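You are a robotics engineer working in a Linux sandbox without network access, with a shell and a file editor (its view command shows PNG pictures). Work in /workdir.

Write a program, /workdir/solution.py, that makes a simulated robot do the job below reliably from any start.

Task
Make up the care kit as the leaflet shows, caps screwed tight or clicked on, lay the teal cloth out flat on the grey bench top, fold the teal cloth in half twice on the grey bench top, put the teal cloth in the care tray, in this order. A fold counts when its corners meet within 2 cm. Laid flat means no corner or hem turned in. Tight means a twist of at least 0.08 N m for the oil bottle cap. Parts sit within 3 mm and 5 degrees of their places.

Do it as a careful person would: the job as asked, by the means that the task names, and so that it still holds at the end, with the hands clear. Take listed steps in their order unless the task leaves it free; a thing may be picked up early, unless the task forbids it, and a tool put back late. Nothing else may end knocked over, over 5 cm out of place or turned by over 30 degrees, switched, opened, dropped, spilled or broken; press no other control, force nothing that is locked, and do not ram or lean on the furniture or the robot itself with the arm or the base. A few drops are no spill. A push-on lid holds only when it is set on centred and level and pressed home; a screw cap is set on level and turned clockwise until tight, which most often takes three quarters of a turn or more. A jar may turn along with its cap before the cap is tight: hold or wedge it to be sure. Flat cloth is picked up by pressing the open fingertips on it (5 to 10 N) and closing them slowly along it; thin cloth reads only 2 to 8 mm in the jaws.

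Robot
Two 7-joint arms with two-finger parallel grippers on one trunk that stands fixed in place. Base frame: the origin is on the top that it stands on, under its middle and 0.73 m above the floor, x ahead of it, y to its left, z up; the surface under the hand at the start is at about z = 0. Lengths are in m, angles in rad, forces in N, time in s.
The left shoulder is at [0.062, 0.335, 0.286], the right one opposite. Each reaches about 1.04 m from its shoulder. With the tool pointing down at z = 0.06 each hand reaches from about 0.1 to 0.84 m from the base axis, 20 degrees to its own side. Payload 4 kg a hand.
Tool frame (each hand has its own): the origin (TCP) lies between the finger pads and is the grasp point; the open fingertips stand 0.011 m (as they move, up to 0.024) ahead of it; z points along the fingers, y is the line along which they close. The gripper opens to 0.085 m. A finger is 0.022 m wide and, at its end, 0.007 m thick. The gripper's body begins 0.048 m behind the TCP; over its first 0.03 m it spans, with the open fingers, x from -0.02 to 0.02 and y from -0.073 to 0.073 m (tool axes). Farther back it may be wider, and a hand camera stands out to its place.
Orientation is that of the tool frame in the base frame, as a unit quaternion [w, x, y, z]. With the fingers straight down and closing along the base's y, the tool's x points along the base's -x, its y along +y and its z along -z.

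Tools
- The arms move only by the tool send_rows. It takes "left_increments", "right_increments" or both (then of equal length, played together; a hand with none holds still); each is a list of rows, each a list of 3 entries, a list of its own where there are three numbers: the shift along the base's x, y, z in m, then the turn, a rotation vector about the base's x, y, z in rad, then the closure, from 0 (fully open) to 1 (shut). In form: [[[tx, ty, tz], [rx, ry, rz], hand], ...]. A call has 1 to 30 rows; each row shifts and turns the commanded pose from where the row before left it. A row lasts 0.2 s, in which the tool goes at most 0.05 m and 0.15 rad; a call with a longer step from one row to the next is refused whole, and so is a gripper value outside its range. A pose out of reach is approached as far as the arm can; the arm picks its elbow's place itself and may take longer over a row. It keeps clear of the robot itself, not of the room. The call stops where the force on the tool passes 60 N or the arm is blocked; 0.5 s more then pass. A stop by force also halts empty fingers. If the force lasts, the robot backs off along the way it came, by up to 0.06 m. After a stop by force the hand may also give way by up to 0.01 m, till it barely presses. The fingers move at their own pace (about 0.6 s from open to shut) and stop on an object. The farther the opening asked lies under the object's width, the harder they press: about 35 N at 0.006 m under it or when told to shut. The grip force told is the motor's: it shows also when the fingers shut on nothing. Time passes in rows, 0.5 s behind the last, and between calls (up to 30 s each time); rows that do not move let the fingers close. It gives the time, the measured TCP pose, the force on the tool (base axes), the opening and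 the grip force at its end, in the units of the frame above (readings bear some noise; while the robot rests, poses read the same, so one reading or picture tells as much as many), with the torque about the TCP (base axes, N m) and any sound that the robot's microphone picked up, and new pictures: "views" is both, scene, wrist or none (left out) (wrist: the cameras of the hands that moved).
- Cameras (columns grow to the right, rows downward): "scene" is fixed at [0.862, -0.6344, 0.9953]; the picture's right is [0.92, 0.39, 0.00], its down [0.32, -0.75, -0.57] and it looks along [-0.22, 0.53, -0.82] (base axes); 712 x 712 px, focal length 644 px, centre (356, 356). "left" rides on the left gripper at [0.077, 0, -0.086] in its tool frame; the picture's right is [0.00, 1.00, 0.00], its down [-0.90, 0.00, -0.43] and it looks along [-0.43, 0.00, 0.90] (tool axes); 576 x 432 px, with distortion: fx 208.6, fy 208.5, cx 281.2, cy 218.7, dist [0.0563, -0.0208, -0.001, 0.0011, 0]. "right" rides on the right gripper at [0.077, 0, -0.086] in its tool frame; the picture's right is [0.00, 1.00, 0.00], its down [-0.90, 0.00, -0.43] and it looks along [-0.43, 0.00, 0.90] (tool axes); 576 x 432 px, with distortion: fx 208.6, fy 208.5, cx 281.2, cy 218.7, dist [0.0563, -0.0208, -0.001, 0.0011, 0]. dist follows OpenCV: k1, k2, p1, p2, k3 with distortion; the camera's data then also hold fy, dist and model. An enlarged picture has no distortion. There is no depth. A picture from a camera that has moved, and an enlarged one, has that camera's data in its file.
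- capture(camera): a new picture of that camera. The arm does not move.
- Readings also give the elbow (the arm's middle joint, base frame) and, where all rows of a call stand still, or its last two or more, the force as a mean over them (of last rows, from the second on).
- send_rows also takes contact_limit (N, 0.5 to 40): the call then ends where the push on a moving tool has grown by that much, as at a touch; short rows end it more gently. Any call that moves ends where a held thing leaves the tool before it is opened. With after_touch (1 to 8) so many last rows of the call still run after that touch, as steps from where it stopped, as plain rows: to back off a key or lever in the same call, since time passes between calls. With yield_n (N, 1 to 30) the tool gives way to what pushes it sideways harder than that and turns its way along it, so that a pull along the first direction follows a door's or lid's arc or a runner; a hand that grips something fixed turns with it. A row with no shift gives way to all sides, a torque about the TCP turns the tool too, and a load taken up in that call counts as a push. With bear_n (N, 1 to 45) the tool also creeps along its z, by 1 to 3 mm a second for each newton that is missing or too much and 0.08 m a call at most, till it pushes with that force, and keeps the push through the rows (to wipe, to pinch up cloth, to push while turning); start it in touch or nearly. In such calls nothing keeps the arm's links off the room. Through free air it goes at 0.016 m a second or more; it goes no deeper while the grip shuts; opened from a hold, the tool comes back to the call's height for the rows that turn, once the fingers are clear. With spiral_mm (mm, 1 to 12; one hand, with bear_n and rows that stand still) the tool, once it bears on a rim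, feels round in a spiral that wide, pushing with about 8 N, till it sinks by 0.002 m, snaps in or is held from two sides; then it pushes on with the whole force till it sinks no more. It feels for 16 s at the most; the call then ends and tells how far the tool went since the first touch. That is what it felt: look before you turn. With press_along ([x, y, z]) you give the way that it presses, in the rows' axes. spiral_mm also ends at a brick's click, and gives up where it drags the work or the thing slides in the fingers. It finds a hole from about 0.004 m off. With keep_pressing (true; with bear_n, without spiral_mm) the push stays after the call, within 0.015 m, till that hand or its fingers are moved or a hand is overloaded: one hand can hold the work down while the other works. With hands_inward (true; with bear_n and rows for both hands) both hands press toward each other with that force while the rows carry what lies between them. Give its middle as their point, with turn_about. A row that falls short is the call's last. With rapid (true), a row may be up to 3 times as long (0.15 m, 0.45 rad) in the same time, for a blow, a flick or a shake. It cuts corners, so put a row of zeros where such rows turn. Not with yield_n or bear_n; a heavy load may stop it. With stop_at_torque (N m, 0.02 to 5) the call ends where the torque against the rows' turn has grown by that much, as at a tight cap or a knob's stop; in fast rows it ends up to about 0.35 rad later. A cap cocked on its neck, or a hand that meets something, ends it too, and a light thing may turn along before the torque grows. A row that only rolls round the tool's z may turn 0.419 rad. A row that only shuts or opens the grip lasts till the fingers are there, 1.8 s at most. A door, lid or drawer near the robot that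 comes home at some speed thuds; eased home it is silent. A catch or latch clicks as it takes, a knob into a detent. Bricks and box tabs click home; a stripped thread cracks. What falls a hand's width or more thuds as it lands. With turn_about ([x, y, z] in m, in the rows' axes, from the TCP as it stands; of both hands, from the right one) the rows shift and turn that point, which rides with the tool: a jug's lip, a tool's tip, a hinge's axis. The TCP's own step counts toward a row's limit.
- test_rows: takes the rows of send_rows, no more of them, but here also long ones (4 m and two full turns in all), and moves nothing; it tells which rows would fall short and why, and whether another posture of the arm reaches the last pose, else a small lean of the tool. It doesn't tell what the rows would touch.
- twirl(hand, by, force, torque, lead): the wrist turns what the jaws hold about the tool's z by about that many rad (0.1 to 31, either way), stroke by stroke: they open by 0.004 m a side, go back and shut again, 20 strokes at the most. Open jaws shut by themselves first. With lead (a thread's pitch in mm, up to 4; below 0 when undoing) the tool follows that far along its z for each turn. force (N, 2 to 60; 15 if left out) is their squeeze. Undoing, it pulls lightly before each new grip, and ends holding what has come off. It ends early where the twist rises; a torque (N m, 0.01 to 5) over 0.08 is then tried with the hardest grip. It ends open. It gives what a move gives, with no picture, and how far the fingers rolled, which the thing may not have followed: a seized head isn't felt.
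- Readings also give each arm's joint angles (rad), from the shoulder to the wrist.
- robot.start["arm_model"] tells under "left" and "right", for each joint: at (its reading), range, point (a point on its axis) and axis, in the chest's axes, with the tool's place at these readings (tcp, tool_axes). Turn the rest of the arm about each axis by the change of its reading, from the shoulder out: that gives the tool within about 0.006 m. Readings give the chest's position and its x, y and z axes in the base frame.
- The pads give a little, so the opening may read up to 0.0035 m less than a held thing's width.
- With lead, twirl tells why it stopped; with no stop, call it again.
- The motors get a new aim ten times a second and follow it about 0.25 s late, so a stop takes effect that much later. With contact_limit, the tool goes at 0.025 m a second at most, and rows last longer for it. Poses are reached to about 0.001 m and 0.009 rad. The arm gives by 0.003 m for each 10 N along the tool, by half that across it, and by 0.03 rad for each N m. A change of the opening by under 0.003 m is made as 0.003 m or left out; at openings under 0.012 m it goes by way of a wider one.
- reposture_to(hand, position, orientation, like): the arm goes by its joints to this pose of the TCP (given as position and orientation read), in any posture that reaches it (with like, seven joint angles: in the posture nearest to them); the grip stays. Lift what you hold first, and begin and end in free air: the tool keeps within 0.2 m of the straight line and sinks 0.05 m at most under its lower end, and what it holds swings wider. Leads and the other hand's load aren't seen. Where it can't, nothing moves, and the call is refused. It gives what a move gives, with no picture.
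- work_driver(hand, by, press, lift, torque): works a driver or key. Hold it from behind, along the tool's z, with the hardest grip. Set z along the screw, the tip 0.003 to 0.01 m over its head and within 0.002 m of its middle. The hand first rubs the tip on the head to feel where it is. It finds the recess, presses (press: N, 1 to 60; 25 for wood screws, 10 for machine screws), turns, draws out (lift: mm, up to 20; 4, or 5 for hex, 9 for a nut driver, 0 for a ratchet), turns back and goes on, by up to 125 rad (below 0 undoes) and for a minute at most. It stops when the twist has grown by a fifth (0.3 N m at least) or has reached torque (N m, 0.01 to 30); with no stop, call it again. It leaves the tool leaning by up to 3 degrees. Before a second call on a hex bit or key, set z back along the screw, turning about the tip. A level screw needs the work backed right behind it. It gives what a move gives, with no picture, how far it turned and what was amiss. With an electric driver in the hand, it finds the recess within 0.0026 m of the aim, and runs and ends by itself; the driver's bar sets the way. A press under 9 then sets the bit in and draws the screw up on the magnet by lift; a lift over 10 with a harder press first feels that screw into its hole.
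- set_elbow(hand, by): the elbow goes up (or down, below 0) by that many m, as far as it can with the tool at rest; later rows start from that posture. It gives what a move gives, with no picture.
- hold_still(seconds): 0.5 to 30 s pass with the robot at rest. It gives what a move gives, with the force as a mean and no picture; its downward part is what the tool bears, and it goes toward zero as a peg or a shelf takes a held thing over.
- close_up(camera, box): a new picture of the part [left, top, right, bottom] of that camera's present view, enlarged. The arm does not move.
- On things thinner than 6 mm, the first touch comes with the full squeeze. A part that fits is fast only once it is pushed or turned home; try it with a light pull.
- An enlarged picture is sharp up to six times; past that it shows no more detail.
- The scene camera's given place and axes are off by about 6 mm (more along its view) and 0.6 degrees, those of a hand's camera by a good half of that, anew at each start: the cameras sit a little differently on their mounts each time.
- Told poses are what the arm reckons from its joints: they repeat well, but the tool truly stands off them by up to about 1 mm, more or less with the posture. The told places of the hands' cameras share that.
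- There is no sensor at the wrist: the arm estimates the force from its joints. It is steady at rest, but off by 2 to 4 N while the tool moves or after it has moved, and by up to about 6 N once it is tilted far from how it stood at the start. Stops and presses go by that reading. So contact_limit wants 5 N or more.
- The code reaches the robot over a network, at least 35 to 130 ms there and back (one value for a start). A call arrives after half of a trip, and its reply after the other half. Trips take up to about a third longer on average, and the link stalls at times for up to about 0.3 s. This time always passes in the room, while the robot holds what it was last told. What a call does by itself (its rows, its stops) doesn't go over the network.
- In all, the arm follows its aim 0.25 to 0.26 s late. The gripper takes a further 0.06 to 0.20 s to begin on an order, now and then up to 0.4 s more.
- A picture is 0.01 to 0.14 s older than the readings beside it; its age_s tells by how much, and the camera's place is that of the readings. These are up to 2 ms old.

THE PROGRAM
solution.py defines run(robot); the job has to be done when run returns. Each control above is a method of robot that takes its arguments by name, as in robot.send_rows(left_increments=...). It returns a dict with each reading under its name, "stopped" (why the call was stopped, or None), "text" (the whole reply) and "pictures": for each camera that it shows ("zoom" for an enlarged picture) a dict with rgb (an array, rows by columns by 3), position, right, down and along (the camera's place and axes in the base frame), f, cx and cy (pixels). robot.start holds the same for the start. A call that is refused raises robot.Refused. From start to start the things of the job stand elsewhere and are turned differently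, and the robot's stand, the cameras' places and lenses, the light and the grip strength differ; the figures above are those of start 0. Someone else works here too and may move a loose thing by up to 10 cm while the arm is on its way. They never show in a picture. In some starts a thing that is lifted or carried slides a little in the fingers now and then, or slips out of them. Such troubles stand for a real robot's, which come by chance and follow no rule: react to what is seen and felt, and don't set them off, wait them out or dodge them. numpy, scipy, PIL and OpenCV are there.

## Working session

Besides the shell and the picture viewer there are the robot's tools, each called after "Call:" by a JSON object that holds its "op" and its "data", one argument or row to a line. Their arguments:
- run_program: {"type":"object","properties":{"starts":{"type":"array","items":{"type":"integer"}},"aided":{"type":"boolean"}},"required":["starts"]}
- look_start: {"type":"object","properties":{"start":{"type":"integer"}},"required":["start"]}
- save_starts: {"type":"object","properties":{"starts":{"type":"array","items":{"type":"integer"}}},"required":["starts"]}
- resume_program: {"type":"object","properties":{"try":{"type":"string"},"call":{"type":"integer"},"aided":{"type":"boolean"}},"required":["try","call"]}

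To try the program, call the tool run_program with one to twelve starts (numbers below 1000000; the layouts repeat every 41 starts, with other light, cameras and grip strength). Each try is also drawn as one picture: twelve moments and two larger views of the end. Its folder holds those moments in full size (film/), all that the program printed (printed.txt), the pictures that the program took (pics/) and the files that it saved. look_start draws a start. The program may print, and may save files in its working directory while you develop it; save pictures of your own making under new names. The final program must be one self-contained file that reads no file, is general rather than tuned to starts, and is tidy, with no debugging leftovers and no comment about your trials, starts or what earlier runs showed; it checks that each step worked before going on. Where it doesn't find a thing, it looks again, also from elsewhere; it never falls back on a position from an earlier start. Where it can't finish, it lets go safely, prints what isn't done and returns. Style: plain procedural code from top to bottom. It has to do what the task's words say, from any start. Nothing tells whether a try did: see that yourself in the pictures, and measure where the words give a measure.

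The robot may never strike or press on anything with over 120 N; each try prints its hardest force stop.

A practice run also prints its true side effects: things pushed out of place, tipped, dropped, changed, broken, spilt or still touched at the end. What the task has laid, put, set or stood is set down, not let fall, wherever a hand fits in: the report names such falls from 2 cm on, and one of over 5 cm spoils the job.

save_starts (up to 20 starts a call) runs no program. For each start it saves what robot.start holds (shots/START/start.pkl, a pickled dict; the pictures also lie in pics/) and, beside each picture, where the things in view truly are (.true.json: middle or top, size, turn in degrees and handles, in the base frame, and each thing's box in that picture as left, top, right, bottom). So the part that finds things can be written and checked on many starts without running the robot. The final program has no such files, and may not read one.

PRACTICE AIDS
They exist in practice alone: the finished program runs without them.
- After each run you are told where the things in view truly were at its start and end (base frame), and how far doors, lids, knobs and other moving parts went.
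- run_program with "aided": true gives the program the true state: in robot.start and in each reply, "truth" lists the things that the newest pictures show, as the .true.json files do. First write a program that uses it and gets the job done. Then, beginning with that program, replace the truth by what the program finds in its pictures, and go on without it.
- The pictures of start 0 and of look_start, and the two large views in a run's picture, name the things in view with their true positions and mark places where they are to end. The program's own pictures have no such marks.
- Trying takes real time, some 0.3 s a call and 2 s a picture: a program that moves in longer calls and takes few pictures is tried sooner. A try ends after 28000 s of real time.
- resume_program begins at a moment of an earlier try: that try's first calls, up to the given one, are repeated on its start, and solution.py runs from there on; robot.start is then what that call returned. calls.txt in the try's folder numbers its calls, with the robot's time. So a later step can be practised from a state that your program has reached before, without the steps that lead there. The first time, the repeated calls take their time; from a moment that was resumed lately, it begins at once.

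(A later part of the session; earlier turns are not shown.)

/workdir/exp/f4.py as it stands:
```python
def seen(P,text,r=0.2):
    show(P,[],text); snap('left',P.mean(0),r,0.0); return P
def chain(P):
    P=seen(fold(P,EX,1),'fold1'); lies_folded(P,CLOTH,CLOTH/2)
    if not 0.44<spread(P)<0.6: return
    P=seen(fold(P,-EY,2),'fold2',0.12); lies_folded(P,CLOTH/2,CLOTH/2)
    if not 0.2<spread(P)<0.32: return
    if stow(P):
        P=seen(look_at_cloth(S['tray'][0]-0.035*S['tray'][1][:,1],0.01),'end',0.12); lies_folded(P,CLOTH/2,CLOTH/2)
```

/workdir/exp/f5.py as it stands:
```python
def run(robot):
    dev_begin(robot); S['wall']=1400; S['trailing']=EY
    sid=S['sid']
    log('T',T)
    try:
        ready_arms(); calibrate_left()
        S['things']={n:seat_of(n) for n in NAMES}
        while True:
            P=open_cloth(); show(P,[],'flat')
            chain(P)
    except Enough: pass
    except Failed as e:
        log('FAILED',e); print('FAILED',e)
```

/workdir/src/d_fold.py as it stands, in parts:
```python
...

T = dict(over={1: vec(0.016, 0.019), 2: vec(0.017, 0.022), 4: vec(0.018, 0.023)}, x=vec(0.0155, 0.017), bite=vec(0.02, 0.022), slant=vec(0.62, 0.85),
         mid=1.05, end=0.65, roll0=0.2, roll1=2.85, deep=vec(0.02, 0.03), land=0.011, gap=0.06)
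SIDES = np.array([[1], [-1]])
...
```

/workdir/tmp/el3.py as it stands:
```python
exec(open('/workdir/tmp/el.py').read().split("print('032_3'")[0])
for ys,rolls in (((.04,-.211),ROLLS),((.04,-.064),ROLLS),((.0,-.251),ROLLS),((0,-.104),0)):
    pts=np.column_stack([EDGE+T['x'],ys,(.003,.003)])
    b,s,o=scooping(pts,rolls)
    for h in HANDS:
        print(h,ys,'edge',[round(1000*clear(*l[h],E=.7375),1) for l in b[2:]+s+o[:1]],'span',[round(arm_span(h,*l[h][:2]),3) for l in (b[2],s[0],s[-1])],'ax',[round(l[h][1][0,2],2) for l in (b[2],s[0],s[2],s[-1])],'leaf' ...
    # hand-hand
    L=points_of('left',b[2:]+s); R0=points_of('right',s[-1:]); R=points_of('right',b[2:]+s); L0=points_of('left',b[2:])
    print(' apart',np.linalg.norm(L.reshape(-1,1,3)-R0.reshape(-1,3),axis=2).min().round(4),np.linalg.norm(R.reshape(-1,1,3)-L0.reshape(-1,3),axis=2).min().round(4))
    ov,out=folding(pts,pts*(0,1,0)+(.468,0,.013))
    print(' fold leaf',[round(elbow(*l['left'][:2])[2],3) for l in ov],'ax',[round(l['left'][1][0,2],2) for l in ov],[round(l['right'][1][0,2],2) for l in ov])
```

```bash
cd /workdir && sed -i 's/x=vec(0.0155, 0.017), bite=vec(0.02, 0.022), slant=vec(0.62, 0.85)/x=vec(0.0155, 0.0175), bite=vec(0.02, 0.022), slant=vec(0.62, 0.8)/; s/deep=vec(0.02, 0.03)/deep=vec(0.02, 0.028)/' src/d_fold.py && ./build.sh exp/f4.py exp/f5.py && python3 tmp/el3.py
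```

```text
2030 solution.py
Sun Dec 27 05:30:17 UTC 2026
left (0.04, -0.211) edge [np.float64(-0.6), np.float64(-0.9), np.float64(-0.0), np.float64(6.3), np.float64(5.7), np.float64(5.2), np.float64(5.0), np.float64(4.7), np.float64(3.4), np.float64(4.4), np.float64(4.5)] span [0.673, 0.676, 0.681] ax [np.float64(0.06), np.float64(0.07), np.float64(0.04), np.float64(0.06)] leaf 0.0517
right (0.04, -0.211) edge [np.float64(-0.3), np.float64(0.8), np.float64(3.1), np.float64(7.4), np.float64(7.2), np.float64(6.9), np.float64(6.6), np.float64(5.7), np.float64(5.3), np.float64(4.5), np.float64(3.9)] span [0.696, 0.695, 0.696] ax [np.float64(0.04), np.float64(0.02), np.float64(0.01), np.float64(0.04)] leaf 
 apart 0.193 0.201
 fold leaf [0.053, 0.063, 0.074, 0.08, 0.086, 0.089, 0.088, 0.087] ax [np.float64(0.0), np.float64(0.0), np.float64(0.0), np.float64(0.0), np.float64(0.0), np.float64(0.0), np.float64(0.0), np.float64(0.0)] [np.float64(0.0), np.float64(0.0), np.float64(0.0), np.float64(0.0), np.float64(0.0), np.float64(0.0), np.float64(0.0), np.float64(0.0)]
left (0.04, -0.064) edge [np.float64(-0.6), np.float64(-0.9), np.float64(-0.0), np.float64(6.3), np.float64(5.7), np.float64(5.2), np.float64(5.0), np.float64(4.7), np.float64(3.4), np.float64(4.4), np.float64(4.5)] span [0.673, 0.676, 0.681] ax [np.float64(0.06), np.float64(0.07), np.float64(0.04), np.float64(0.06)] leaf 0.0517
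right (0.04, -0.064) edge [np.float64(1.9), np.float64(1.9), np.float64(3.6), np.float64(7.5), np.float64(7.3), np.float64(7.1), np.float64(6.8), np.float64(6.7), np.float64(5.9), np.float64(5.5), np.float64(5.7)] span [0.693, 0.695, 0.695] ax [np.float64(0.0), np.float64(0.0), np.float64(0.0), np.float64(0.01)] leaf 
 apart 0.0536 0.0577
 fold leaf [0.053, 0.063, 0.074, 0.08, 0.086, 0.089, 0.088, 0.087] ax [np.float64(0.0), np.float64(0.0), np.float64(0.0), np.float64(0.0), np.float64(0.0), np.float64(0.0), np.float64(0.0), np.float64(0.0)] [np.float64(0.0), np.float64(0.0), np.float64(0.0), np.float64(0.0), np.float64(0.0), np.float64(0.0), np.float64(0.0), np.float64(0.0)]
left (0.0, -0.251) edge [np.float64(-0.9), np.float64(-1.5), np.float64(-0.5), np.float64(6.0), np.float64(5.5), np.float64(5.0), np.float64(4.9), np.float64(4.6), np.float64(3.7), np.float64(4.3), np.float64(4.4)] span [0.676, 0.674, 0.682] ax [np.float64(0.07), np.float64(0.1), np.float64(0.06), np.float64(0.08)] leaf 0.052
right (0.0, -0.251) edge [np.float64(-1.5), np.float64(-0.3), np.float64(1.8), np.float64(7.2), np.float64(7.0), np.float64(6.7), np.float64(5.6), np.float64(5.1), np.float64(4.3), np.float64(3.6), np.float64(2.8)] span [0.696, 0.695, 0.694] ax [np.float64(0.07), np.float64(0.04), np.float64(0.03), np.float64(0.07)] leaf 
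 apart 0.1931 0.201
 fold leaf [0.052, 0.063, 0.074, 0.08, 0.086, 0.09, 0.089, 0.088] ax [np.float64(0.0), np.float64(0.0), np.float64(0.0), np.float64(0.0), np.float64(0.0), np.float64(0.0), np.float64(0.0), np.float64(0.0)] [np.float64(0.0), np.float64(0.0), np.float64(0.0), np.float64(0.0), np.float64(0.0), np.float64(0.0), np.float64(0.0), np.float64(0.0)]
left (0, -0.104) edge [np.float64(-0.9), np.float64(-1.5), np.float64(-0.5), np.float64(6.0), np.float64(5.5), np.float64(5.0), np.float64(4.9), np.float64(4.6), np.float64(3.7), np.float64(4.3), np.float64(4.4)] span [0.676, 0.674, 0.682] ax [np.float64(0.07), np.float64(0.1), np.float64(0.06), np.float64(0.08)] leaf 0.052
right (0, -0.104) edge [np.float64(1.9), np.float64(1.9), np.float64(3.6), np.float64(7.5), np.float64(7.3), np.float64(7.1), np.float64(6.8), np.float64(6.7), np.float64(6.3), np.float64(5.5), np.float64(5.7)] span [0.695, 0.694, 0.695] ax [np.float64(0.0), np.float64(0.0), np.float64(0.0), np.float64(0.01)] leaf 
 apart 0.0535 0.0577
 fold leaf [0.052, 0.063, 0.074, 0.08, 0.086, 0.09, 0.089, 0.088] ax [np.float64(0.0), np.float64(0.0), np.float64(0.0), np.float64(0.0), np.float64(0.0), np.float64(0.0), np.float64(0.0), np.float64(0.0)] [np.float64(0.0), np.float64(0.0), np.float64(0.0), np.float64(0.0), np.float64(0.0), np.float64(0.0), np.float64(0.0), np.float64(0.0)]
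```

Call:
{"op": "run_program", "data": {
  "starts": [0,1,2,3,7,8,9,11,13,15,19,25],
  "aided": true
}}

```text
start 0: the program ran to its end; ended at 470 s after 243 calls; force stops 0; side effects: none; picture: runs/034_start0/film.png
truly, at the start (base frame, m): care tray middle [0.551, 0.288, 0.015], turned 82.0 degrees; beeswax tin middle [0.685, 0.477, 0.028], turned -174.0 degrees; wood soap bottle middle [0.551, 0.453, 0.054], turned 161.0 degrees; worktop oil bottle middle [0.49, 0.464, 0.061], turned 92.0 degrees; oil bottle cap middle [0.442, 0.526, 0.015], turned -42.0 degrees; soap bottle cap middle [0.55, 0.516, 0.018], turned 160.0 degrees; beeswax tin lid middle [0.62, 0.582, 0.012], turned 62.0 degrees; teal cloth middle [0.516, -0.014, 0.019], its own corners [[0.54, -0.124, 0.001], [0.534, -0.014, 0.001], [0.412, 0.083, 0.011], [0.575, -0.045, 0.001]], 24% lying open; grey bench top top [0.34, 0.113, 0.0], turned 90.0 degrees; care tray top [0.586, 0.284, 0.006], turned 82.0 degrees; worktop care leaflet middle [0.26, 0.112, 0.133], turned 90.0 degrees; care goods board middle [0.573, 0.503, 0.004], turned 92.0 degrees; beige shorts middle [0.217, 0.555, 0.037], its own corners (two of the hem, then the upper outer ends) [[0.226, 0.606, 0.005], [0.107, 0.599, 0.005], [0.094, 0.49, 0.009], [0.244, 0.465, 0.007]], the middle of its top edge [0.139, 0.536, 0.005], 19% lying open; laser bracket middle [0.76, 0.723, 0.311], slid to -0.0 (shut 0.0, open 0.16); clothes tub middle [0.205, 0.561, 0.03], turned -180.0 degrees
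truly, at the end (base frame, m): care tray middle [0.551, 0.288, 0.015], turned 82.0 degrees; beeswax tin middle [0.685, 0.477, 0.028], turned -174.0 degrees; wood soap bottle middle [0.551, 0.453, 0.054], turned 161.0 degrees; worktop oil bottle middle [0.49, 0.464, 0.061], turned 92.0 degrees; oil bottle cap middle [0.442, 0.526, 0.015], turned -42.0 degrees; soap bottle cap middle [0.55, 0.516, 0.018], turned 160.0 degrees; beeswax tin lid middle [0.62, 0.582, 0.012], turned 62.0 degrees; teal cloth middle [0.613, -0.091, 0.001], its own corners [[0.466, 0.056, 0.004], [0.479, -0.24, 0.005], [0.751, -0.235, -0.017], [0.756, 0.055, -0.004]], 93% lying open; grey bench top top [0.34, 0.113, 0.0], turned 90.0 degrees; care tray top [0.586, 0.284, 0.006], turned 82.0 degrees; worktop care leaflet middle [0.26, 0.112, 0.133], turned 90.0 degrees
truly, parts that move: laser bracket slides from 0 (shut) to 160 (open) mm: -0 at the start, -0 to -0 on the way, -0 at the end; laser pole crank turns from 0 (shut) to 2880 (open) degrees: -0 at the start, -0 to -0 on the way, -0 at the end

start 1: the program ran to its end; ended at 360 s after 183 calls; force stops 0; side effects: none; picture: runs/034_start1/film.png
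truly, at the start (base frame, m): care tray middle [0.51, 0.302, 0.015], turned 3.0 degrees; beeswax tin middle [0.644, 0.518, 0.028], turned 90.0 degrees; wood soap bottle middle [0.543, 0.498, 0.054], turned 166.0 degrees; worktop oil bottle middle [0.402, 0.519, 0.05], turned -90.0 degrees; oil bottle cap middle [0.49, 0.476, 0.014], turned 15.0 degrees; soap bottle cap middle [0.587, 0.57, 0.018], turned -74.0 degrees; beeswax tin lid middle [0.566, 0.67, 0.007], turned 134.0 degrees; teal cloth middle [0.559, 0.095, 0.02], its own corners [[0.616, 0.002, 0.002], [0.604, 0.099, 0.007], [0.438, 0.151, 0.004], [0.611, 0.097, 0.008]], 17% lying open; grey bench top top [0.34, 0.162, 0.0], turned 90.0 degrees; care tray top [0.511, 0.267, 0.006], turned 3.0 degrees; worktop care leaflet middle [0.26, 0.162, 0.133], turned 90.0 degrees; beige shorts middle [0.217, 0.605, 0.037], its own corners (two of the hem, then the upper outer ends) [[0.226, 0.656, 0.005], [0.107, 0.649, 0.005], [0.094, 0.54, 0.009], [0.243, 0.515, 0.007]], the middle of its top edge [0.139, 0.586, 0.005], 19% lying open; care goods board middle [0.56, 0.55, 0.004], turned 90.0 degrees; clothes tub middle [0.204, 0.611, 0.03], turned 180.0 degrees
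truly, at the end (base frame, m): care tray middle [0.51, 0.302, 0.015], turned 3.0 degrees; beeswax tin middle [0.644, 0.518, 0.028], turned 90.0 degrees; wood soap bottle middle [0.543, 0.498, 0.054], turned 166.0 degrees; worktop oil bottle middle [0.402, 0.519, 0.05], turned -90.0 degrees; oil bottle cap middle [0.49, 0.476, 0.014], turned 15.0 degrees; soap bottle cap middle [0.587, 0.57, 0.018], turned -74.0 degrees; beeswax tin lid middle [0.566, 0.67, 0.007], turned 134.0 degrees; teal cloth middle [0.608, -0.037, 0.003], its own corners [[0.757, -0.103, 0.005], [0.754, -0.094, 0.003], [0.461, -0.102, 0.001], [0.473, -0.123, 0.004]], 51% lying open; grey bench top top [0.34, 0.162, 0.0], turned 90.0 degrees; care tray top [0.511, 0.267, 0.006], turned 3.0 degrees; worktop care leaflet middle [0.26, 0.162, 0.133], turned 90.0 degrees
truly, parts that move: laser bracket slides from 0 (shut) to 160 (open) mm: -0 at the start, -0 to -0 on the way, -0 at the end
FAILED the cloth was not found

start 2: the program ran to its end; ended at 374 s after 200 calls; force stops 0; side effects: none; picture: runs/034_start2/film.png
truly, at the start (base frame, m): care tray middle [0.533, 0.308, 0.015], turned 91.0 degrees; beeswax tin middle [0.644, 0.468, 0.028], turned 90.0 degrees; wood soap bottle middle [0.56, 0.464, 0.054], turned 90.0 degrees; worktop oil bottle middle [0.492, 0.455, 0.061], turned 135.0 degrees; oil bottle cap middle [0.495, 0.531, 0.017], turned 126.0 degrees; soap bottle cap middle [0.502, 0.611, 0.01], turned 169.0 degrees; beeswax tin lid middle [0.623, 0.58, 0.012], turned 44.0 degrees; teal cloth middle [0.571, 0.004, 0.021], its own corners [[0.606, -0.1, 0.001], [0.588, -0.012, 0.002], [0.482, 0.105, 0.001], [0.61, -0.014, 0.035]],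 19% lying open; grey bench top top [0.34, 0.112, 0.0], turned 90.0 degrees; care tray top [0.568, 0.308, 0.006], turned 91.0 degrees; worktop care leaflet middle [0.26, 0.112, 0.133], turned 90.0 degrees; care goods board middle [0.56, 0.5, 0.004], turned 90.0 degrees; beige shorts middle [0.217, 0.555, 0.037], its own corners (two of the hem, then the upper outer ends) [[0.227, 0.606, 0.005], [0.107, 0.599, 0.005], [0.095, 0.49, 0.009], [0.244, 0.465, 0.007]], the middle of its top edge [0.14, 0.536, 0.005], 19% lying open; laser bracket middle [0.76, 0.723, 0.311], slid to -0.0 (shut 0.0, open 0.16); clothes tub middle [0.205, 0.561, 0.03], turned 180.0 degrees
truly, at the end (base frame, m): care tray middle [0.533, 0.308, 0.015], turned 91.0 degrees; beeswax tin middle [0.644, 0.468, 0.028], turned 90.0 degrees; wood soap bottle middle [0.56, 0.464, 0.054], turned 90.0 degrees; worktop oil bottle middle [0.492, 0.455, 0.061], turned 135.0 degrees; oil bottle cap middle [0.495, 0.531, 0.017], turned 126.0 degrees; soap bottle cap middle [0.502, 0.611, 0.01], turned 169.0 degrees; beeswax tin lid middle [0.623, 0.58, 0.012], turned 44.0 degrees; teal cloth middle [0.618, -0.019, 0.002], its own corners [[0.767, -0.082, -0.005], [0.758, -0.067, -0.024], [0.479, -0.095, 0.004], [0.488, -0.09, 0.014]], 49% lying open; grey bench top top [0.34, 0.112, 0.0], turned 90.0 degrees; care tray top [0.568, 0.308, 0.006], turned 91.0 degrees; worktop care leaflet middle [0.26, 0.112, 0.133], turned 90.0 degrees
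truly, parts that move: laser bracket slides from 0 (shut) to 160 (open) mm: -0 at the start, -0 to -0 on the way, -0 at the end; laser pole crank turns from 0 (shut) to 2880 (open) degrees: -0 at the start, -0 to -0 on the way, -0 at the end
FAILED the cloth was not found

start 3: the program ran to its end; ended at 289 s after 141 calls; force stops 0; side effects: none; picture: runs/034_start3/film.png
truly, at the start (base frame, m): care tray middle [0.564, 0.303, 0.015], turned 98.0 degrees; beeswax tin middle [0.694, 0.55, 0.026], turned -90.0 degrees; wood soap bottle middle [0.56, 0.464, 0.054], turned 90.0 degrees; worktop oil bottle middle [0.476, 0.464, 0.061], turned 90.0 degrees; oil bottle cap middle [0.444, 0.518, 0.017], turned 32.0 degrees; soap bottle cap middle [0.614, 0.62, 0.01], turned -170.0 degrees; beeswax tin lid middle [0.528, 0.57, 0.013], turned -32.0 degrees; teal cloth middle [0.506, -0.011, 0.021], its own corners [[0.542, -0.131, 0.004], [0.509, -0.019, 0.001], [0.405, 0.068, 0.001], [0.566, -0.012, 0.011]], 21% lying open; grey bench top top [0.34, 0.113, 0.0], turned 90.0 degrees; care tray top [0.598, 0.308, 0.006], turned 98.0 degrees; worktop care leaflet middle [0.26, 0.112, 0.133], turned 90.0 degrees; care goods board middle [0.56, 0.5, 0.004], turned 90.0 degrees; beige shorts middle [0.217, 0.555, 0.037], its own corners (two of the hem, then the upper outer ends) [[0.226, 0.606, 0.005], [0.107, 0.599, 0.005], [0.094, 0.49, 0.009], [0.244, 0.465, 0.007]], the middle of its top edge [0.139, 0.536, 0.005], 19% lying open; clothes tub middle [0.205, 0.561, 0.03], turned -180.0 degrees
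truly, at the end (base frame, m): care tray middle [0.564, 0.303, 0.015], turned 98.0 degrees; beeswax tin middle [0.694, 0.55, 0.026], turned -90.0 degrees; wood soap bottle middle [0.56, 0.464, 0.054], turned 90.0 degrees; worktop oil bottle middle [0.476, 0.464, 0.061], turned 90.0 degrees; oil bottle cap middle [0.444, 0.518, 0.017], turned 32.0 degrees; soap bottle cap middle [0.614, 0.62, 0.01], turned -170.0 degrees; beeswax tin lid middle [0.528, 0.57, 0.013], turned -32.0 degrees; teal cloth middle [0.511, -0.128, 0.009], its own corners [[0.541, -0.299, 0.002], [0.531, -0.089, 0.001], [0.474, 0.046, 0.001], [0.582, -0.062, 0.013]], 38% lying open; grey bench top top [0.34, 0.113, 0.0], turned 90.0 degrees; care tray top [0.598, 0.308, 0.006], turned 98.0 degrees; worktop care leaflet middle [0.26, 0.112, 0.133], turned 90.0 degrees
truly, parts that move: laser bracket slides from 0 (shut) to 160 (open) mm: -0 at the start, -0 to -0 on the way, -0 at the end; laser pole crank turns from 0 (shut) to 2880 (open) degrees: -0 at the start, -0 to -0 on the way, -0 at the end; spares carton right bottom flap turns from 90 (shut) to 0 (open) degrees: -0 at the start, -0 to -0 on the way, -0 at the end; spares carton back bottom flap turns from 90 (shut) to 0 (open) degrees: 0 at the start, 0 to 0 on the way, 0 at the end; spares carton front bottom flap turns from 90 (shut) to 0 (open) degrees: 0 at the start, 0 to 0 on the way, 0 at the end; spares carton left bottom flap turns from 90 (shut) to 0 (open) degrees: 0 at the start, 0 to 0 on the way, 0 at the end

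start 7: the program ran to its end; ended at 227 s after 120 calls; force stops 0; side effects: none; picture: runs/034_start7/film.png
truly, at the start (base frame, m): care tray middle [0.522, 0.293, 0.015], turned 90.0 degrees; beeswax tin middle [0.696, 0.457, 0.026], turned -31.0 degrees; wood soap bottle middle [0.56, 0.464, 0.054], turned 90.0 degrees; worktop oil bottle middle [0.476, 0.464, 0.061], turned 90.0 degrees; oil bottle cap middle [0.476, 0.538, 0.017], turned 90.0 degrees; soap bottle cap middle [0.536, 0.602, 0.01], turned 90.0 degrees; beeswax tin lid middle [0.624, 0.617, 0.007], turned 33.0 degrees; teal cloth middle [0.499, 0.015, 0.018], its own corners [[0.541, -0.095, 0.001], [0.521, 0.005, 0.002], [0.387, 0.109, 0.001], [0.567, 0.026, 0.01]], 23% lying open; grey bench top top [0.34, 0.113, 0.0], turned 90.0 degrees; care tray top [0.557, 0.293, 0.006], turned 90.0 degrees; worktop care leaflet middle [0.26, 0.112, 0.133], turned 90.0 degrees; care goods board middle [0.56, 0.5, 0.004], turned 90.0 degrees; laser bracket middle [0.76, 0.723, 0.311], slid to -0.0 (shut 0.0, open 0.16); beige shorts middle [0.217, 0.555, 0.037], its own corners (two of the hem, then the upper outer ends) [[0.226, 0.606, 0.005], [0.107, 0.599, 0.005], [0.094, 0.49, 0.009], [0.244, 0.465, 0.007]], the middle of its top edge [0.139, 0.536, 0.005], 19% lying open; clothes tub middle [0.205, 0.561, 0.03], turned -180.0 degrees; blue quick clamp release tab middle [0.507, 0.941, 0.163], slid to -0.0 (shut 0.0, open 0.004)
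truly, at the end (base frame, m): care tray middle [0.522, 0.293, 0.015], turned 90.0 degrees; beeswax tin middle [0.696, 0.457, 0.026], turned -31.0 degrees; wood soap bottle middle [0.56, 0.464, 0.054], turned 90.0 degrees; worktop oil bottle middle [0.476, 0.464, 0.061], turned 90.0 degrees; oil bottle cap middle [0.476, 0.538, 0.017], turned 90.0 degrees; soap bottle cap middle [0.536, 0.602, 0.01], turned 90.0 degrees; beeswax tin lid middle [0.624, 0.617, 0.007], turned 33.0 degrees; teal cloth middle [0.609, -0.025, 0.002], its own corners [[0.759, -0.099, 0.004], [0.757, -0.072, -0.004], [0.465, -0.094, 0.001], [0.468, -0.109, 0.001]], 52% lying open; grey bench top top [0.34, 0.113, 0.0], turned 90.0 degrees; care tray top [0.557, 0.293, 0.006], turned 90.0 degrees; worktop care leaflet middle [0.26, 0.112, 0.133], turned 90.0 degrees
truly, parts that move: laser bracket slides from 0 (shut) to 160 (open) mm: -0 at the start, -0 to -0 on the way, -0 at the end; blue quick clamp release tab slides from 0 (shut) to 4 (open) mm: -0 at the start, -0 to -0 on the way, -0 at the end; laser pole crank turns from 0 (shut) to 2880 (open) degrees: -0 at the start, -0 to -0 on the way, -0 at the end
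FAILED the cloth was not found

start 8: the program ran to its end; ended at 396 s after 204 calls; force stops 0; side effects: none; picture: runs/034_start8/film.png
truly, at the start (base frame, m): care tray middle [0.539, 0.219, 0.015], turned 31.0 degrees; beeswax tin middle [0.681, 0.454, 0.028], turned -71.0 degrees; wood soap bottle middle [0.605, 0.364, 0.018], turned 179.0 degrees; worktop oil bottle middle [0.476, 0.464, 0.061], turned 90.0 degrees; oil bottle cap middle [0.464, 0.522, 0.017], turned 176.0 degrees; soap bottle cap middle [0.562, 0.613, 0.01], turned -135.0 degrees; beeswax tin lid middle [0.637, 0.571, 0.013], turned -73.0 degrees; teal cloth middle [0.568, 0.038, 0.03], its own corners [[0.606, -0.071, 0.001], [0.582, 0.052, 0.001], [0.492, 0.162, 0.007], [0.615, 0.039, 0.02]], 19% lying open; grey bench top top [0.34, 0.113, 0.0], turned 90.0 degrees; care tray top [0.557, 0.189, 0.006], turned 31.0 degrees; worktop care leaflet middle [0.26, 0.112, 0.133], turned 90.0 degrees; care goods board middle [0.56, 0.5, 0.004], turned 90.0 degrees; beige shorts middle [0.217, 0.555, 0.037], its own corners (two of the hem, then the upper outer ends) [[0.226, 0.606, 0.005], [0.107, 0.599, 0.005], [0.094, 0.49, 0.009], [0.244, 0.465, 0.007]], the middle of its top edge [0.139, 0.536, 0.005], 19% lying open; clothes tub middle [0.205, 0.561, 0.03], turned -180.0 degrees; laser bracket middle [0.76, 0.723, 0.311], slid to -0.0 (shut 0.0, open 0.16)
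truly, at the end (base frame, m): care tray middle [0.539, 0.219, 0.015], turned 31.0 degrees; beeswax tin middle [0.681, 0.454, 0.028], turned -71.0 degrees; wood soap bottle middle [0.605, 0.364, 0.018], turned 179.0 degrees; worktop oil bottle middle [0.476, 0.464, 0.061], turned 90.0 degrees; oil bottle cap middle [0.464, 0.522, 0.017], turned 176.0 degrees; soap bottle cap middle [0.562, 0.613, 0.01], turned -135.0 degrees; beeswax tin lid middle [0.637, 0.571, 0.013], turned -73.0 degrees; teal cloth middle [0.578, 0.196, 0.016], its own corners [[0.668, 0.166, 0.037], [0.652, 0.165, 0.03], [0.527, 0.232, 0.007], [0.665, 0.181, 0.026]], 24% lying open; grey bench top top [0.34, 0.113, 0.0], turned 90.0 degrees; care tray top [0.557, 0.189, 0.006], turned 31.0 degrees; worktop care leaflet middle [0.26, 0.112, 0.133], turned 90.0 degrees
truly, parts that move: laser bracket slides from 0 (shut) to 160 (open) mm: -0 at the start, -0 to -0 on the way, -0 at the end; laser pole crank turns from 0 (shut) to 2880 (open) degrees: -0 at the start, -0 to -0 on the way, -0 at the end; pilot drill battery release button slides from 0 (shut) to 4 (open) mm: -0 at the start, -0 to -0 on the way, -0 at the end

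start 9: the program ran to its end; ended at 367 s after 180 calls; force stops 0; side effects: none; picture: runs/034_start9/film.png
truly, at the start (base frame, m): care tray middle [0.555, 0.289, 0.015], turned 91.0 degrees; beeswax tin middle [0.591, 0.459, 0.028], turned 144.0 degrees; wood soap bottle middle [0.654, 0.535, 0.054], turned -179.0 degrees; worktop oil bottle middle [0.4, 0.446, 0.055], turned 111.0 degrees; oil bottle cap middle [0.515, 0.481, 0.017], turned -146.0 degrees; soap bottle cap middle [0.56, 0.538, 0.018], turned 90.0 degrees; beeswax tin lid middle [0.575, 0.616, 0.007], turned -131.0 degrees; teal cloth middle [0.511, 0.011, 0.019], its own corners [[0.533, -0.102, 0.001], [0.51, 0.001, 0.001], [0.423, 0.113, 0.001], [0.561, -0.009, 0.024]], 21% lying open; grey bench top top [0.34, 0.113, 0.0], turned 90.0 degrees; care tray top [0.59, 0.29, 0.006], turned 91.0 degrees; worktop care leaflet middle [0.26, 0.112, 0.133], turned 90.0 degrees; beige shorts middle [0.217, 0.555, 0.037], its own corners (two of the hem, then the upper outer ends) [[0.226, 0.606, 0.005], [0.106, 0.599, 0.005], [0.093, 0.49, 0.009], [0.243, 0.465, 0.007]], the middle of its top edge [0.138, 0.537, 0.005], 19% lying open; care goods board middle [0.56, 0.5, 0.004], turned 90.0 degrees; clothes tub middle [0.204, 0.561, 0.03], turned 180.0 degrees; laser bracket middle [0.76, 0.723, 0.311], slid to -0.0 (shut 0.0, open 0.16)
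truly, at the end (base frame, m): care tray middle [0.555, 0.289, 0.015], turned 91.0 degrees; beeswax tin middle [0.591, 0.459, 0.028], turned 144.0 degrees; wood soap bottle middle [0.654, 0.535, 0.054], turned -179.0 degrees; worktop oil bottle middle [0.4, 0.446, 0.055], turned 111.0 degrees; oil bottle cap middle [0.515, 0.481, 0.017], turned -146.0 degrees; soap bottle cap middle [0.56, 0.538, 0.018], turned 90.0 degrees; beeswax tin lid middle [0.575, 0.616, 0.007], turned -131.0 degrees; teal cloth middle [0.505, -0.031, 0.003], its own corners [[0.412, -0.153, 0.001], [0.395, 0.083, 0.001], [0.641, 0.114, 0.003], [0.643, -0.174, 0.001]], 83% lying open; grey bench top top [0.34, 0.113, 0.0], turned 90.0 degrees; care tray top [0.59, 0.29, 0.006], turned 91.0 degrees; worktop care leaflet middle [0.26, 0.112, 0.133], turned 90.0 degrees
truly, parts that move: laser bracket slides from 0 (shut) to 160 (open) mm: -0 at the start, -0 to -0 on the way, -0 at the end; laser pole crank turns from 0 (shut) to 2880 (open) degrees: -0 at the start, -0 to -0 on the way, -0 at the end

start 11: the program ran to its end; ended at 357 s after 193 calls; force stops 0; side effects: none; picture: runs/034_start11/film.png
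truly, at the start (base frame, m): care tray middle [0.52, 0.302, 0.015], turned 89.0 degrees; beeswax tin middle [0.644, 0.468, 0.028], turned 90.0 degrees; wood soap bottle middle [0.527, 0.443, 0.054], turned 24.0 degrees; worktop oil bottle middle [0.466, 0.451, 0.061], turned -93.0 degrees; oil bottle cap middle [0.454, 0.559, 0.017], turned 8.0 degrees; soap bottle cap middle [0.549, 0.511, 0.018], turned 104.0 degrees; beeswax tin lid middle [0.527, 0.619, 0.007], turned -61.0 degrees; teal cloth middle [0.523, -0.009, 0.018], its own corners [[0.571, -0.115, 0.001], [0.532, -0.025, 0.003], [0.434, 0.071, 0.001], [0.485, -0.03, 0.001]], 22% lying open; grey bench top top [0.34, 0.112, 0.0], turned 90.0 degrees; care tray top [0.555, 0.301, 0.006], turned 89.0 degrees; worktop care leaflet middle [0.26, 0.112, 0.133], turned 90.0 degrees; care goods board middle [0.56, 0.5, 0.004], turned 90.0 degrees; beige shorts middle [0.217, 0.555, 0.037], its own corners (two of the hem, then the upper outer ends) [[0.227, 0.606, 0.005], [0.107, 0.599, 0.005], [0.095, 0.49, 0.009], [0.244, 0.465, 0.007]], the middle of its top edge [0.14, 0.536, 0.005], 19% lying open; laser bracket middle [0.76, 0.723, 0.311], slid to -0.0 (shut 0.0, open 0.16); clothes tub middle [0.205, 0.561, 0.03], turned 180.0 degrees; blue quick clamp middle [0.495, 0.934, 0.163], turned 90.0 degrees
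truly, at the end (base frame, m): care tray middle [0.52, 0.302, 0.015], turned 89.0 degrees; beeswax tin middle [0.644, 0.468, 0.028], turned 90.0 degrees; wood soap bottle middle [0.527, 0.443, 0.054], turned 24.0 degrees; worktop oil bottle middle [0.466, 0.451, 0.061], turned -93.0 degrees; oil bottle cap middle [0.454, 0.559, 0.017], turned 8.0 degrees; soap bottle cap middle [0.549, 0.511, 0.018], turned 104.0 degrees; beeswax tin lid middle [0.527, 0.619, 0.007], turned -61.0 degrees; teal cloth middle [0.464, -0.011, 0.004], its own corners [[0.501, 0.102, 0.004], [0.514, -0.163, 0.003], [0.547, -0.147, 0.001], [0.53, 0.129, 0.001]], 49% lying open; grey bench top top [0.34, 0.112, 0.0], turned 90.0 degrees; care tray top [0.555, 0.301, 0.006], turned 89.0 degrees; worktop care leaflet middle [0.26, 0.112, 0.133], turned 90.0 degrees
truly, parts that move: laser bracket slides from 0 (shut) to 160 (open) mm: -0 at the start, -0 to -0 on the way, -0 at the end; blue quick clamp release tab slides from 0 (shut) to 4 (open) mm: -0 at the start, -0 to -0 on the way, -0 at the end; laser pole crank turns from 0 (shut) to 2880 (open) degrees: -0 at the start, -0 to -0 on the way, -0 at the end; spares carton front bottom flap turns from 90 (shut) to 0 (open) degrees: 0 at the start, 0 to 0 on the way, 0 at the end

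start 13: the program ran to its end; ended at 419 s after 219 calls; force stops 0; side effects: none; picture: runs/034_start13/film.png
truly, at the start (base frame, m): care tray middle [0.547, 0.239, 0.015], turned -6.0 degrees; beeswax tin middle [0.655, 0.446, 0.028], turned -129.0 degrees; wood soap bottle middle [0.538, 0.443, 0.054], turned -13.0 degrees; worktop oil bottle middle [0.475, 0.48, 0.061], turned 153.0 degrees; oil bottle cap middle [0.467, 0.572, 0.014], turned -67.0 degrees; soap bottle cap middle [0.545, 0.548, 0.018], turned -145.0 degrees; beeswax tin lid middle [0.613, 0.582, 0.011], turned -4.0 degrees; teal cloth middle [0.588, 0.032, 0.022], its own corners [[0.641, -0.058, 0.001], [0.612, 0.039, 0.001], [0.487, 0.11, 0.001], [0.633, 0.023, 0.045]], 16% lying open; grey bench top top [0.34, 0.113, 0.0], turned 90.0 degrees; care tray top [0.543, 0.204, 0.006], turned -6.0 degrees; worktop care leaflet middle [0.26, 0.112, 0.133], turned 90.0 degrees; care goods board middle [0.56, 0.5, 0.004], turned 90.0 degrees; laser bracket middle [0.76, 0.723, 0.311], slid to -0.0 (shut 0.0, open 0.16); beige shorts middle [0.217, 0.555, 0.037], its own corners (two of the hem, then the upper outer ends) [[0.226, 0.606, 0.005], [0.107, 0.599, 0.005], [0.094, 0.49, 0.009], [0.244, 0.465, 0.007]], the middle of its top edge [0.139, 0.536, 0.005], 19% lying open; clothes tub middle [0.205, 0.561, 0.03], turned -180.0 degrees
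truly, at the end (base frame, m): care tray middle [0.547, 0.239, 0.015], turned -6.0 degrees; beeswax tin middle [0.655, 0.446, 0.028], turned -129.0 degrees; wood soap bottle middle [0.538, 0.443, 0.054], turned -13.0 degrees; worktop oil bottle middle [0.475, 0.48, 0.061], turned 153.0 degrees; oil bottle cap middle [0.467, 0.572, 0.014], turned -67.0 degrees; soap bottle cap middle [0.545, 0.548, 0.018], turned -145.0 degrees; beeswax tin lid middle [0.613, 0.582, 0.011], turned -4.0 degrees; teal cloth middle [0.52, -0.305, 0.011], its own corners [[0.578, -0.293, 0.001], [0.52, -0.241, 0.001], [0.517, -0.233, 0.004], [0.522, -0.226, 0.003]], 19% lying open; grey bench top top [0.34, 0.113, 0.0], turned 90.0 degrees; care tray top [0.543, 0.204, 0.006], turned -6.0 degrees; worktop care leaflet middle [0.26, 0.112, 0.133], turned 90.0 degrees
truly, parts that move: laser bracket slides from 0 (shut) to 160 (open) mm: -0 at the start, -0 to -0 on the way, -0 at the end; laser pole crank turns from 0 (shut) to 2880 (open) degrees: -0 at the start, -0 to -0 on the way, -0 at the end; blue quick clamp release tab slides from 0 (shut) to 4 (open) mm: -0 at the start, -0 to -0 on the way, -0 at the end

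start 15: the program ran to its end; ended at 317 s after 167 calls; force stops 0; side effects: none; picture: runs/034_start15/film.png
truly, at the start (base frame, m): care tray middle [0.549, 0.291, 0.015], turned 88.0 degrees; beeswax tin middle [0.691, 0.471, 0.027], turned 170.0 degrees; wood soap bottle middle [0.58, 0.463, 0.054], turned -163.0 degrees; worktop oil bottle middle [0.445, 0.472, 0.061], turned 38.0 degrees; oil bottle cap middle [0.427, 0.575, 0.013], turned -41.0 degrees; soap bottle cap middle [0.515, 0.52, 0.018], turned 13.0 degrees; beeswax tin lid middle [0.53, 0.595, 0.011], turned -76.0 degrees; teal cloth middle [0.508, 0.019, 0.016], its own corners [[0.546, -0.096, 0.004], [0.536, 0.005, 0.001], [0.411, 0.081, 0.001], [0.477, -0.018, 0.017]], 22% lying open; grey bench top top [0.34, 0.112, 0.0], turned 90.0 degrees; care tray top [0.584, 0.289, 0.006], turned 88.0 degrees; worktop care leaflet middle [0.26, 0.112, 0.133], turned 90.0 degrees; care goods board middle [0.559, 0.509, 0.004], turned 92.0 degrees; beige shorts middle [0.217, 0.555, 0.037], its own corners (two of the hem, then the upper outer ends) [[0.227, 0.606, 0.005], [0.107, 0.599, 0.005], [0.095, 0.49, 0.009], [0.244, 0.465, 0.007]], the middle of its top edge [0.14, 0.536, 0.005], 19% lying open; clothes tub middle [0.205, 0.561, 0.03], turned 180.0 degrees; laser bracket middle [0.76, 0.723, 0.311], slid to -0.0 (shut 0.0, open 0.16)
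truly, at the end (base frame, m): care tray middle [0.549, 0.291, 0.015], turned 88.0 degrees; beeswax tin middle [0.691, 0.471, 0.027], turned 170.0 degrees; wood soap bottle middle [0.58, 0.463, 0.054], turned -163.0 degrees; worktop oil bottle middle [0.445, 0.472, 0.061], turned 38.0 degrees; oil bottle cap middle [0.427, 0.575, 0.013], turned -41.0 degrees; soap bottle cap middle [0.515, 0.52, 0.018], turned 13.0 degrees; beeswax tin lid middle [0.53, 0.595, 0.011], turned -76.0 degrees; teal cloth middle [0.634, -0.06, 0.007], its own corners [[0.742, 0.059, 0.001], [0.655, -0.113, 0.001], [0.465, -0.154, 0.011], [0.609, 0.08, 0.001]], 60% lying open; grey bench top top [0.34, 0.112, 0.0], turned 90.0 degrees; care tray top [0.584, 0.289, 0.006], turned 88.0 degrees; worktop care leaflet middle [0.285, 0.125, 0.133], turned 97.0 degrees
truly, parts that move: laser bracket slides from 0 (shut) to 160 (open) mm: -0 at the start, -0 to -0 on the way, -0 at the end; laser pole crank turns from 0 (shut) to 2880 (open) degrees: -0 at the start, -0 to -0 on the way, -0 at the end

start 19: the program ran to its end; ended at 419 s after 223 calls; force stops 0; side effects: none; picture: runs/034_start19/film.png
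truly, at the start (base frame, m): care tray middle [0.55, 0.252, 0.015], turned 68.0 degrees; beeswax tin middle [0.68, 0.455, 0.028], turned 34.0 degrees; wood soap bottle middle [0.579, 0.461, 0.054], turned 91.0 degrees; worktop oil bottle middle [0.459, 0.472, 0.061], turned 150.0 degrees; oil bottle cap middle [0.494, 0.534, 0.017], turned 91.0 degrees; soap bottle cap middle [0.524, 0.617, 0.01], turned 46.0 degrees; beeswax tin lid middle [0.616, 0.617, 0.007], turned 44.0 degrees; teal cloth middle [0.513, 0.007, 0.017], its own corners [[0.561, -0.107, 0.003], [0.548, -0.007, 0.001], [0.413, 0.085, 0.001], [0.501, -0.027, 0.025]], 22% lying open; grey bench top top [0.34, 0.112, 0.0], turned 90.0 degrees; care tray top [0.582, 0.239, 0.006], turned 68.0 degrees; worktop care leaflet middle [0.26, 0.112, 0.133], turned 90.0 degrees; care goods board middle [0.579, 0.497, 0.004], turned 91.0 degrees; beige shorts middle [0.217, 0.555, 0.037], its own corners (two of the hem, then the upper outer ends) [[0.227, 0.606, 0.005], [0.107, 0.599, 0.005], [0.095, 0.49, 0.009], [0.244, 0.465, 0.007]], the middle of its top edge [0.14, 0.536, 0.005], 19% lying open; clothes tub middle [0.205, 0.561, 0.03], turned 180.0 degrees; laser bracket middle [0.76, 0.723, 0.311], slid to -0.0 (shut 0.0, open 0.16)
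truly, at the end (base frame, m): care tray middle [0.55, 0.252, 0.015], turned 68.0 degrees; beeswax tin middle [0.68, 0.455, 0.028], turned 34.0 degrees; wood soap bottle middle [0.579, 0.461, 0.054], turned 91.0 degrees; worktop oil bottle middle [0.459, 0.472, 0.061], turned 150.0 degrees; oil bottle cap middle [0.494, 0.534, 0.017], turned 91.0 degrees; soap bottle cap middle [0.524, 0.617, 0.01], turned 46.0 degrees; beeswax tin lid middle [0.616, 0.617, 0.007], turned 44.0 degrees; teal cloth middle [0.614, -0.024, 0.003], its own corners [[0.472, -0.104, 0.004], [0.475, -0.1, 0.002], [0.761, -0.086, -0.005], [0.755, -0.087, 0.002]], 49% lying open; grey bench top top [0.34, 0.112, 0.0], turned 90.0 degrees; care tray top [0.582, 0.239, 0.006], turned 68.0 degrees; worktop care leaflet middle [0.26, 0.112, 0.133], turned 90.0 degrees
truly, parts that move: laser bracket slides from 0 (shut) to 160 (open) mm: -0 at the start, -0 to -0 on the way, -0 at the end; laser pole crank turns from 0 (shut) to 2880 (open) degrees: -0 at the start, -0 to -0 on the way, -0 at the end

start 25: the program ran to its end; ended at 367 s after 187 calls; force stops 0; side effects: none; picture: runs/034_start25/film.png
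truly, at the start (base frame, m): care tray middle [0.554, 0.339, 0.015], turned 91.0 degrees; beeswax tin middle [0.644, 0.518, 0.028], turned 90.0 degrees; wood soap bottle middle [0.56, 0.514, 0.054], turned 90.0 degrees; worktop oil bottle middle [0.476, 0.514, 0.061], turned 90.0 degrees; oil bottle cap middle [0.44, 0.577, 0.017], turned 58.0 degrees; soap bottle cap middle [0.615, 0.67, 0.01], turned 98.0 degrees; beeswax tin lid middle [0.527, 0.603, 0.015], turned 2.0 degrees; teal cloth middle [0.567, 0.066, 0.017], its own corners [[0.602, -0.055, 0.002], [0.595, 0.049, 0.001], [0.47, 0.14, 0.001], [0.519, 0.035, 0.001]], 23% lying open; grey bench top top [0.34, 0.163, 0.0], turned 90.0 degrees; care tray top [0.589, 0.339, 0.006], turned 91.0 degrees; care goods board middle [0.56, 0.55, 0.004], turned 90.0 degrees; worktop care leaflet middle [0.26, 0.162, 0.133], turned 90.0 degrees; beige shorts middle [0.217, 0.605, 0.037], its own corners (two of the hem, then the upper outer ends) [[0.226, 0.656, 0.005], [0.107, 0.649, 0.005], [0.094, 0.54, 0.009], [0.244, 0.515, 0.007]], the middle of its top edge [0.139, 0.586, 0.005], 19% lying open; laser bracket middle [0.76, 0.773, 0.311], slid to -0.0 (shut 0.0, open 0.16); clothes tub middle [0.205, 0.611, 0.03], turned -180.0 degrees; blue quick clamp release tab middle [0.507, 0.991, 0.163], slid to -0.0 (shut 0.0, open 0.004)
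truly, at the end (base frame, m): care tray middle [0.554, 0.339, 0.015], turned 91.0 degrees; beeswax tin middle [0.644, 0.518, 0.028], turned 90.0 degrees; wood soap bottle middle [0.56, 0.514, 0.054], turned 90.0 degrees; worktop oil bottle middle [0.476, 0.514, 0.061], turned 90.0 degrees; oil bottle cap middle [0.44, 0.577, 0.017], turned 58.0 degrees; soap bottle cap middle [0.615, 0.67, 0.01], turned 98.0 degrees; beeswax tin lid middle [0.527, 0.603, 0.015], turned 2.0 degrees; teal cloth middle [0.528, -0.045, 0.003], its own corners [[0.646, -0.208, 0.001], [0.665, 0.067, 0.022], [0.395, 0.114, 0.001], [0.401, -0.165, 0.009]], 92% lying open; grey bench top top [0.34, 0.163, 0.0], turned 90.0 degrees; care tray top [0.589, 0.339, 0.006], turned 91.0 degrees; worktop care leaflet middle [0.26, 0.162, 0.133], turned 90.0 degrees
truly, parts that move: laser bracket slides from 0 (shut) to 160 (open) mm: -0 at the start, -0 to -0 on the way, -0 at the end; blue quick clamp release tab slides from 0 (shut) to 4 (open) mm: -0 at the start, -0 to -0 on the way, -0 at the end
```

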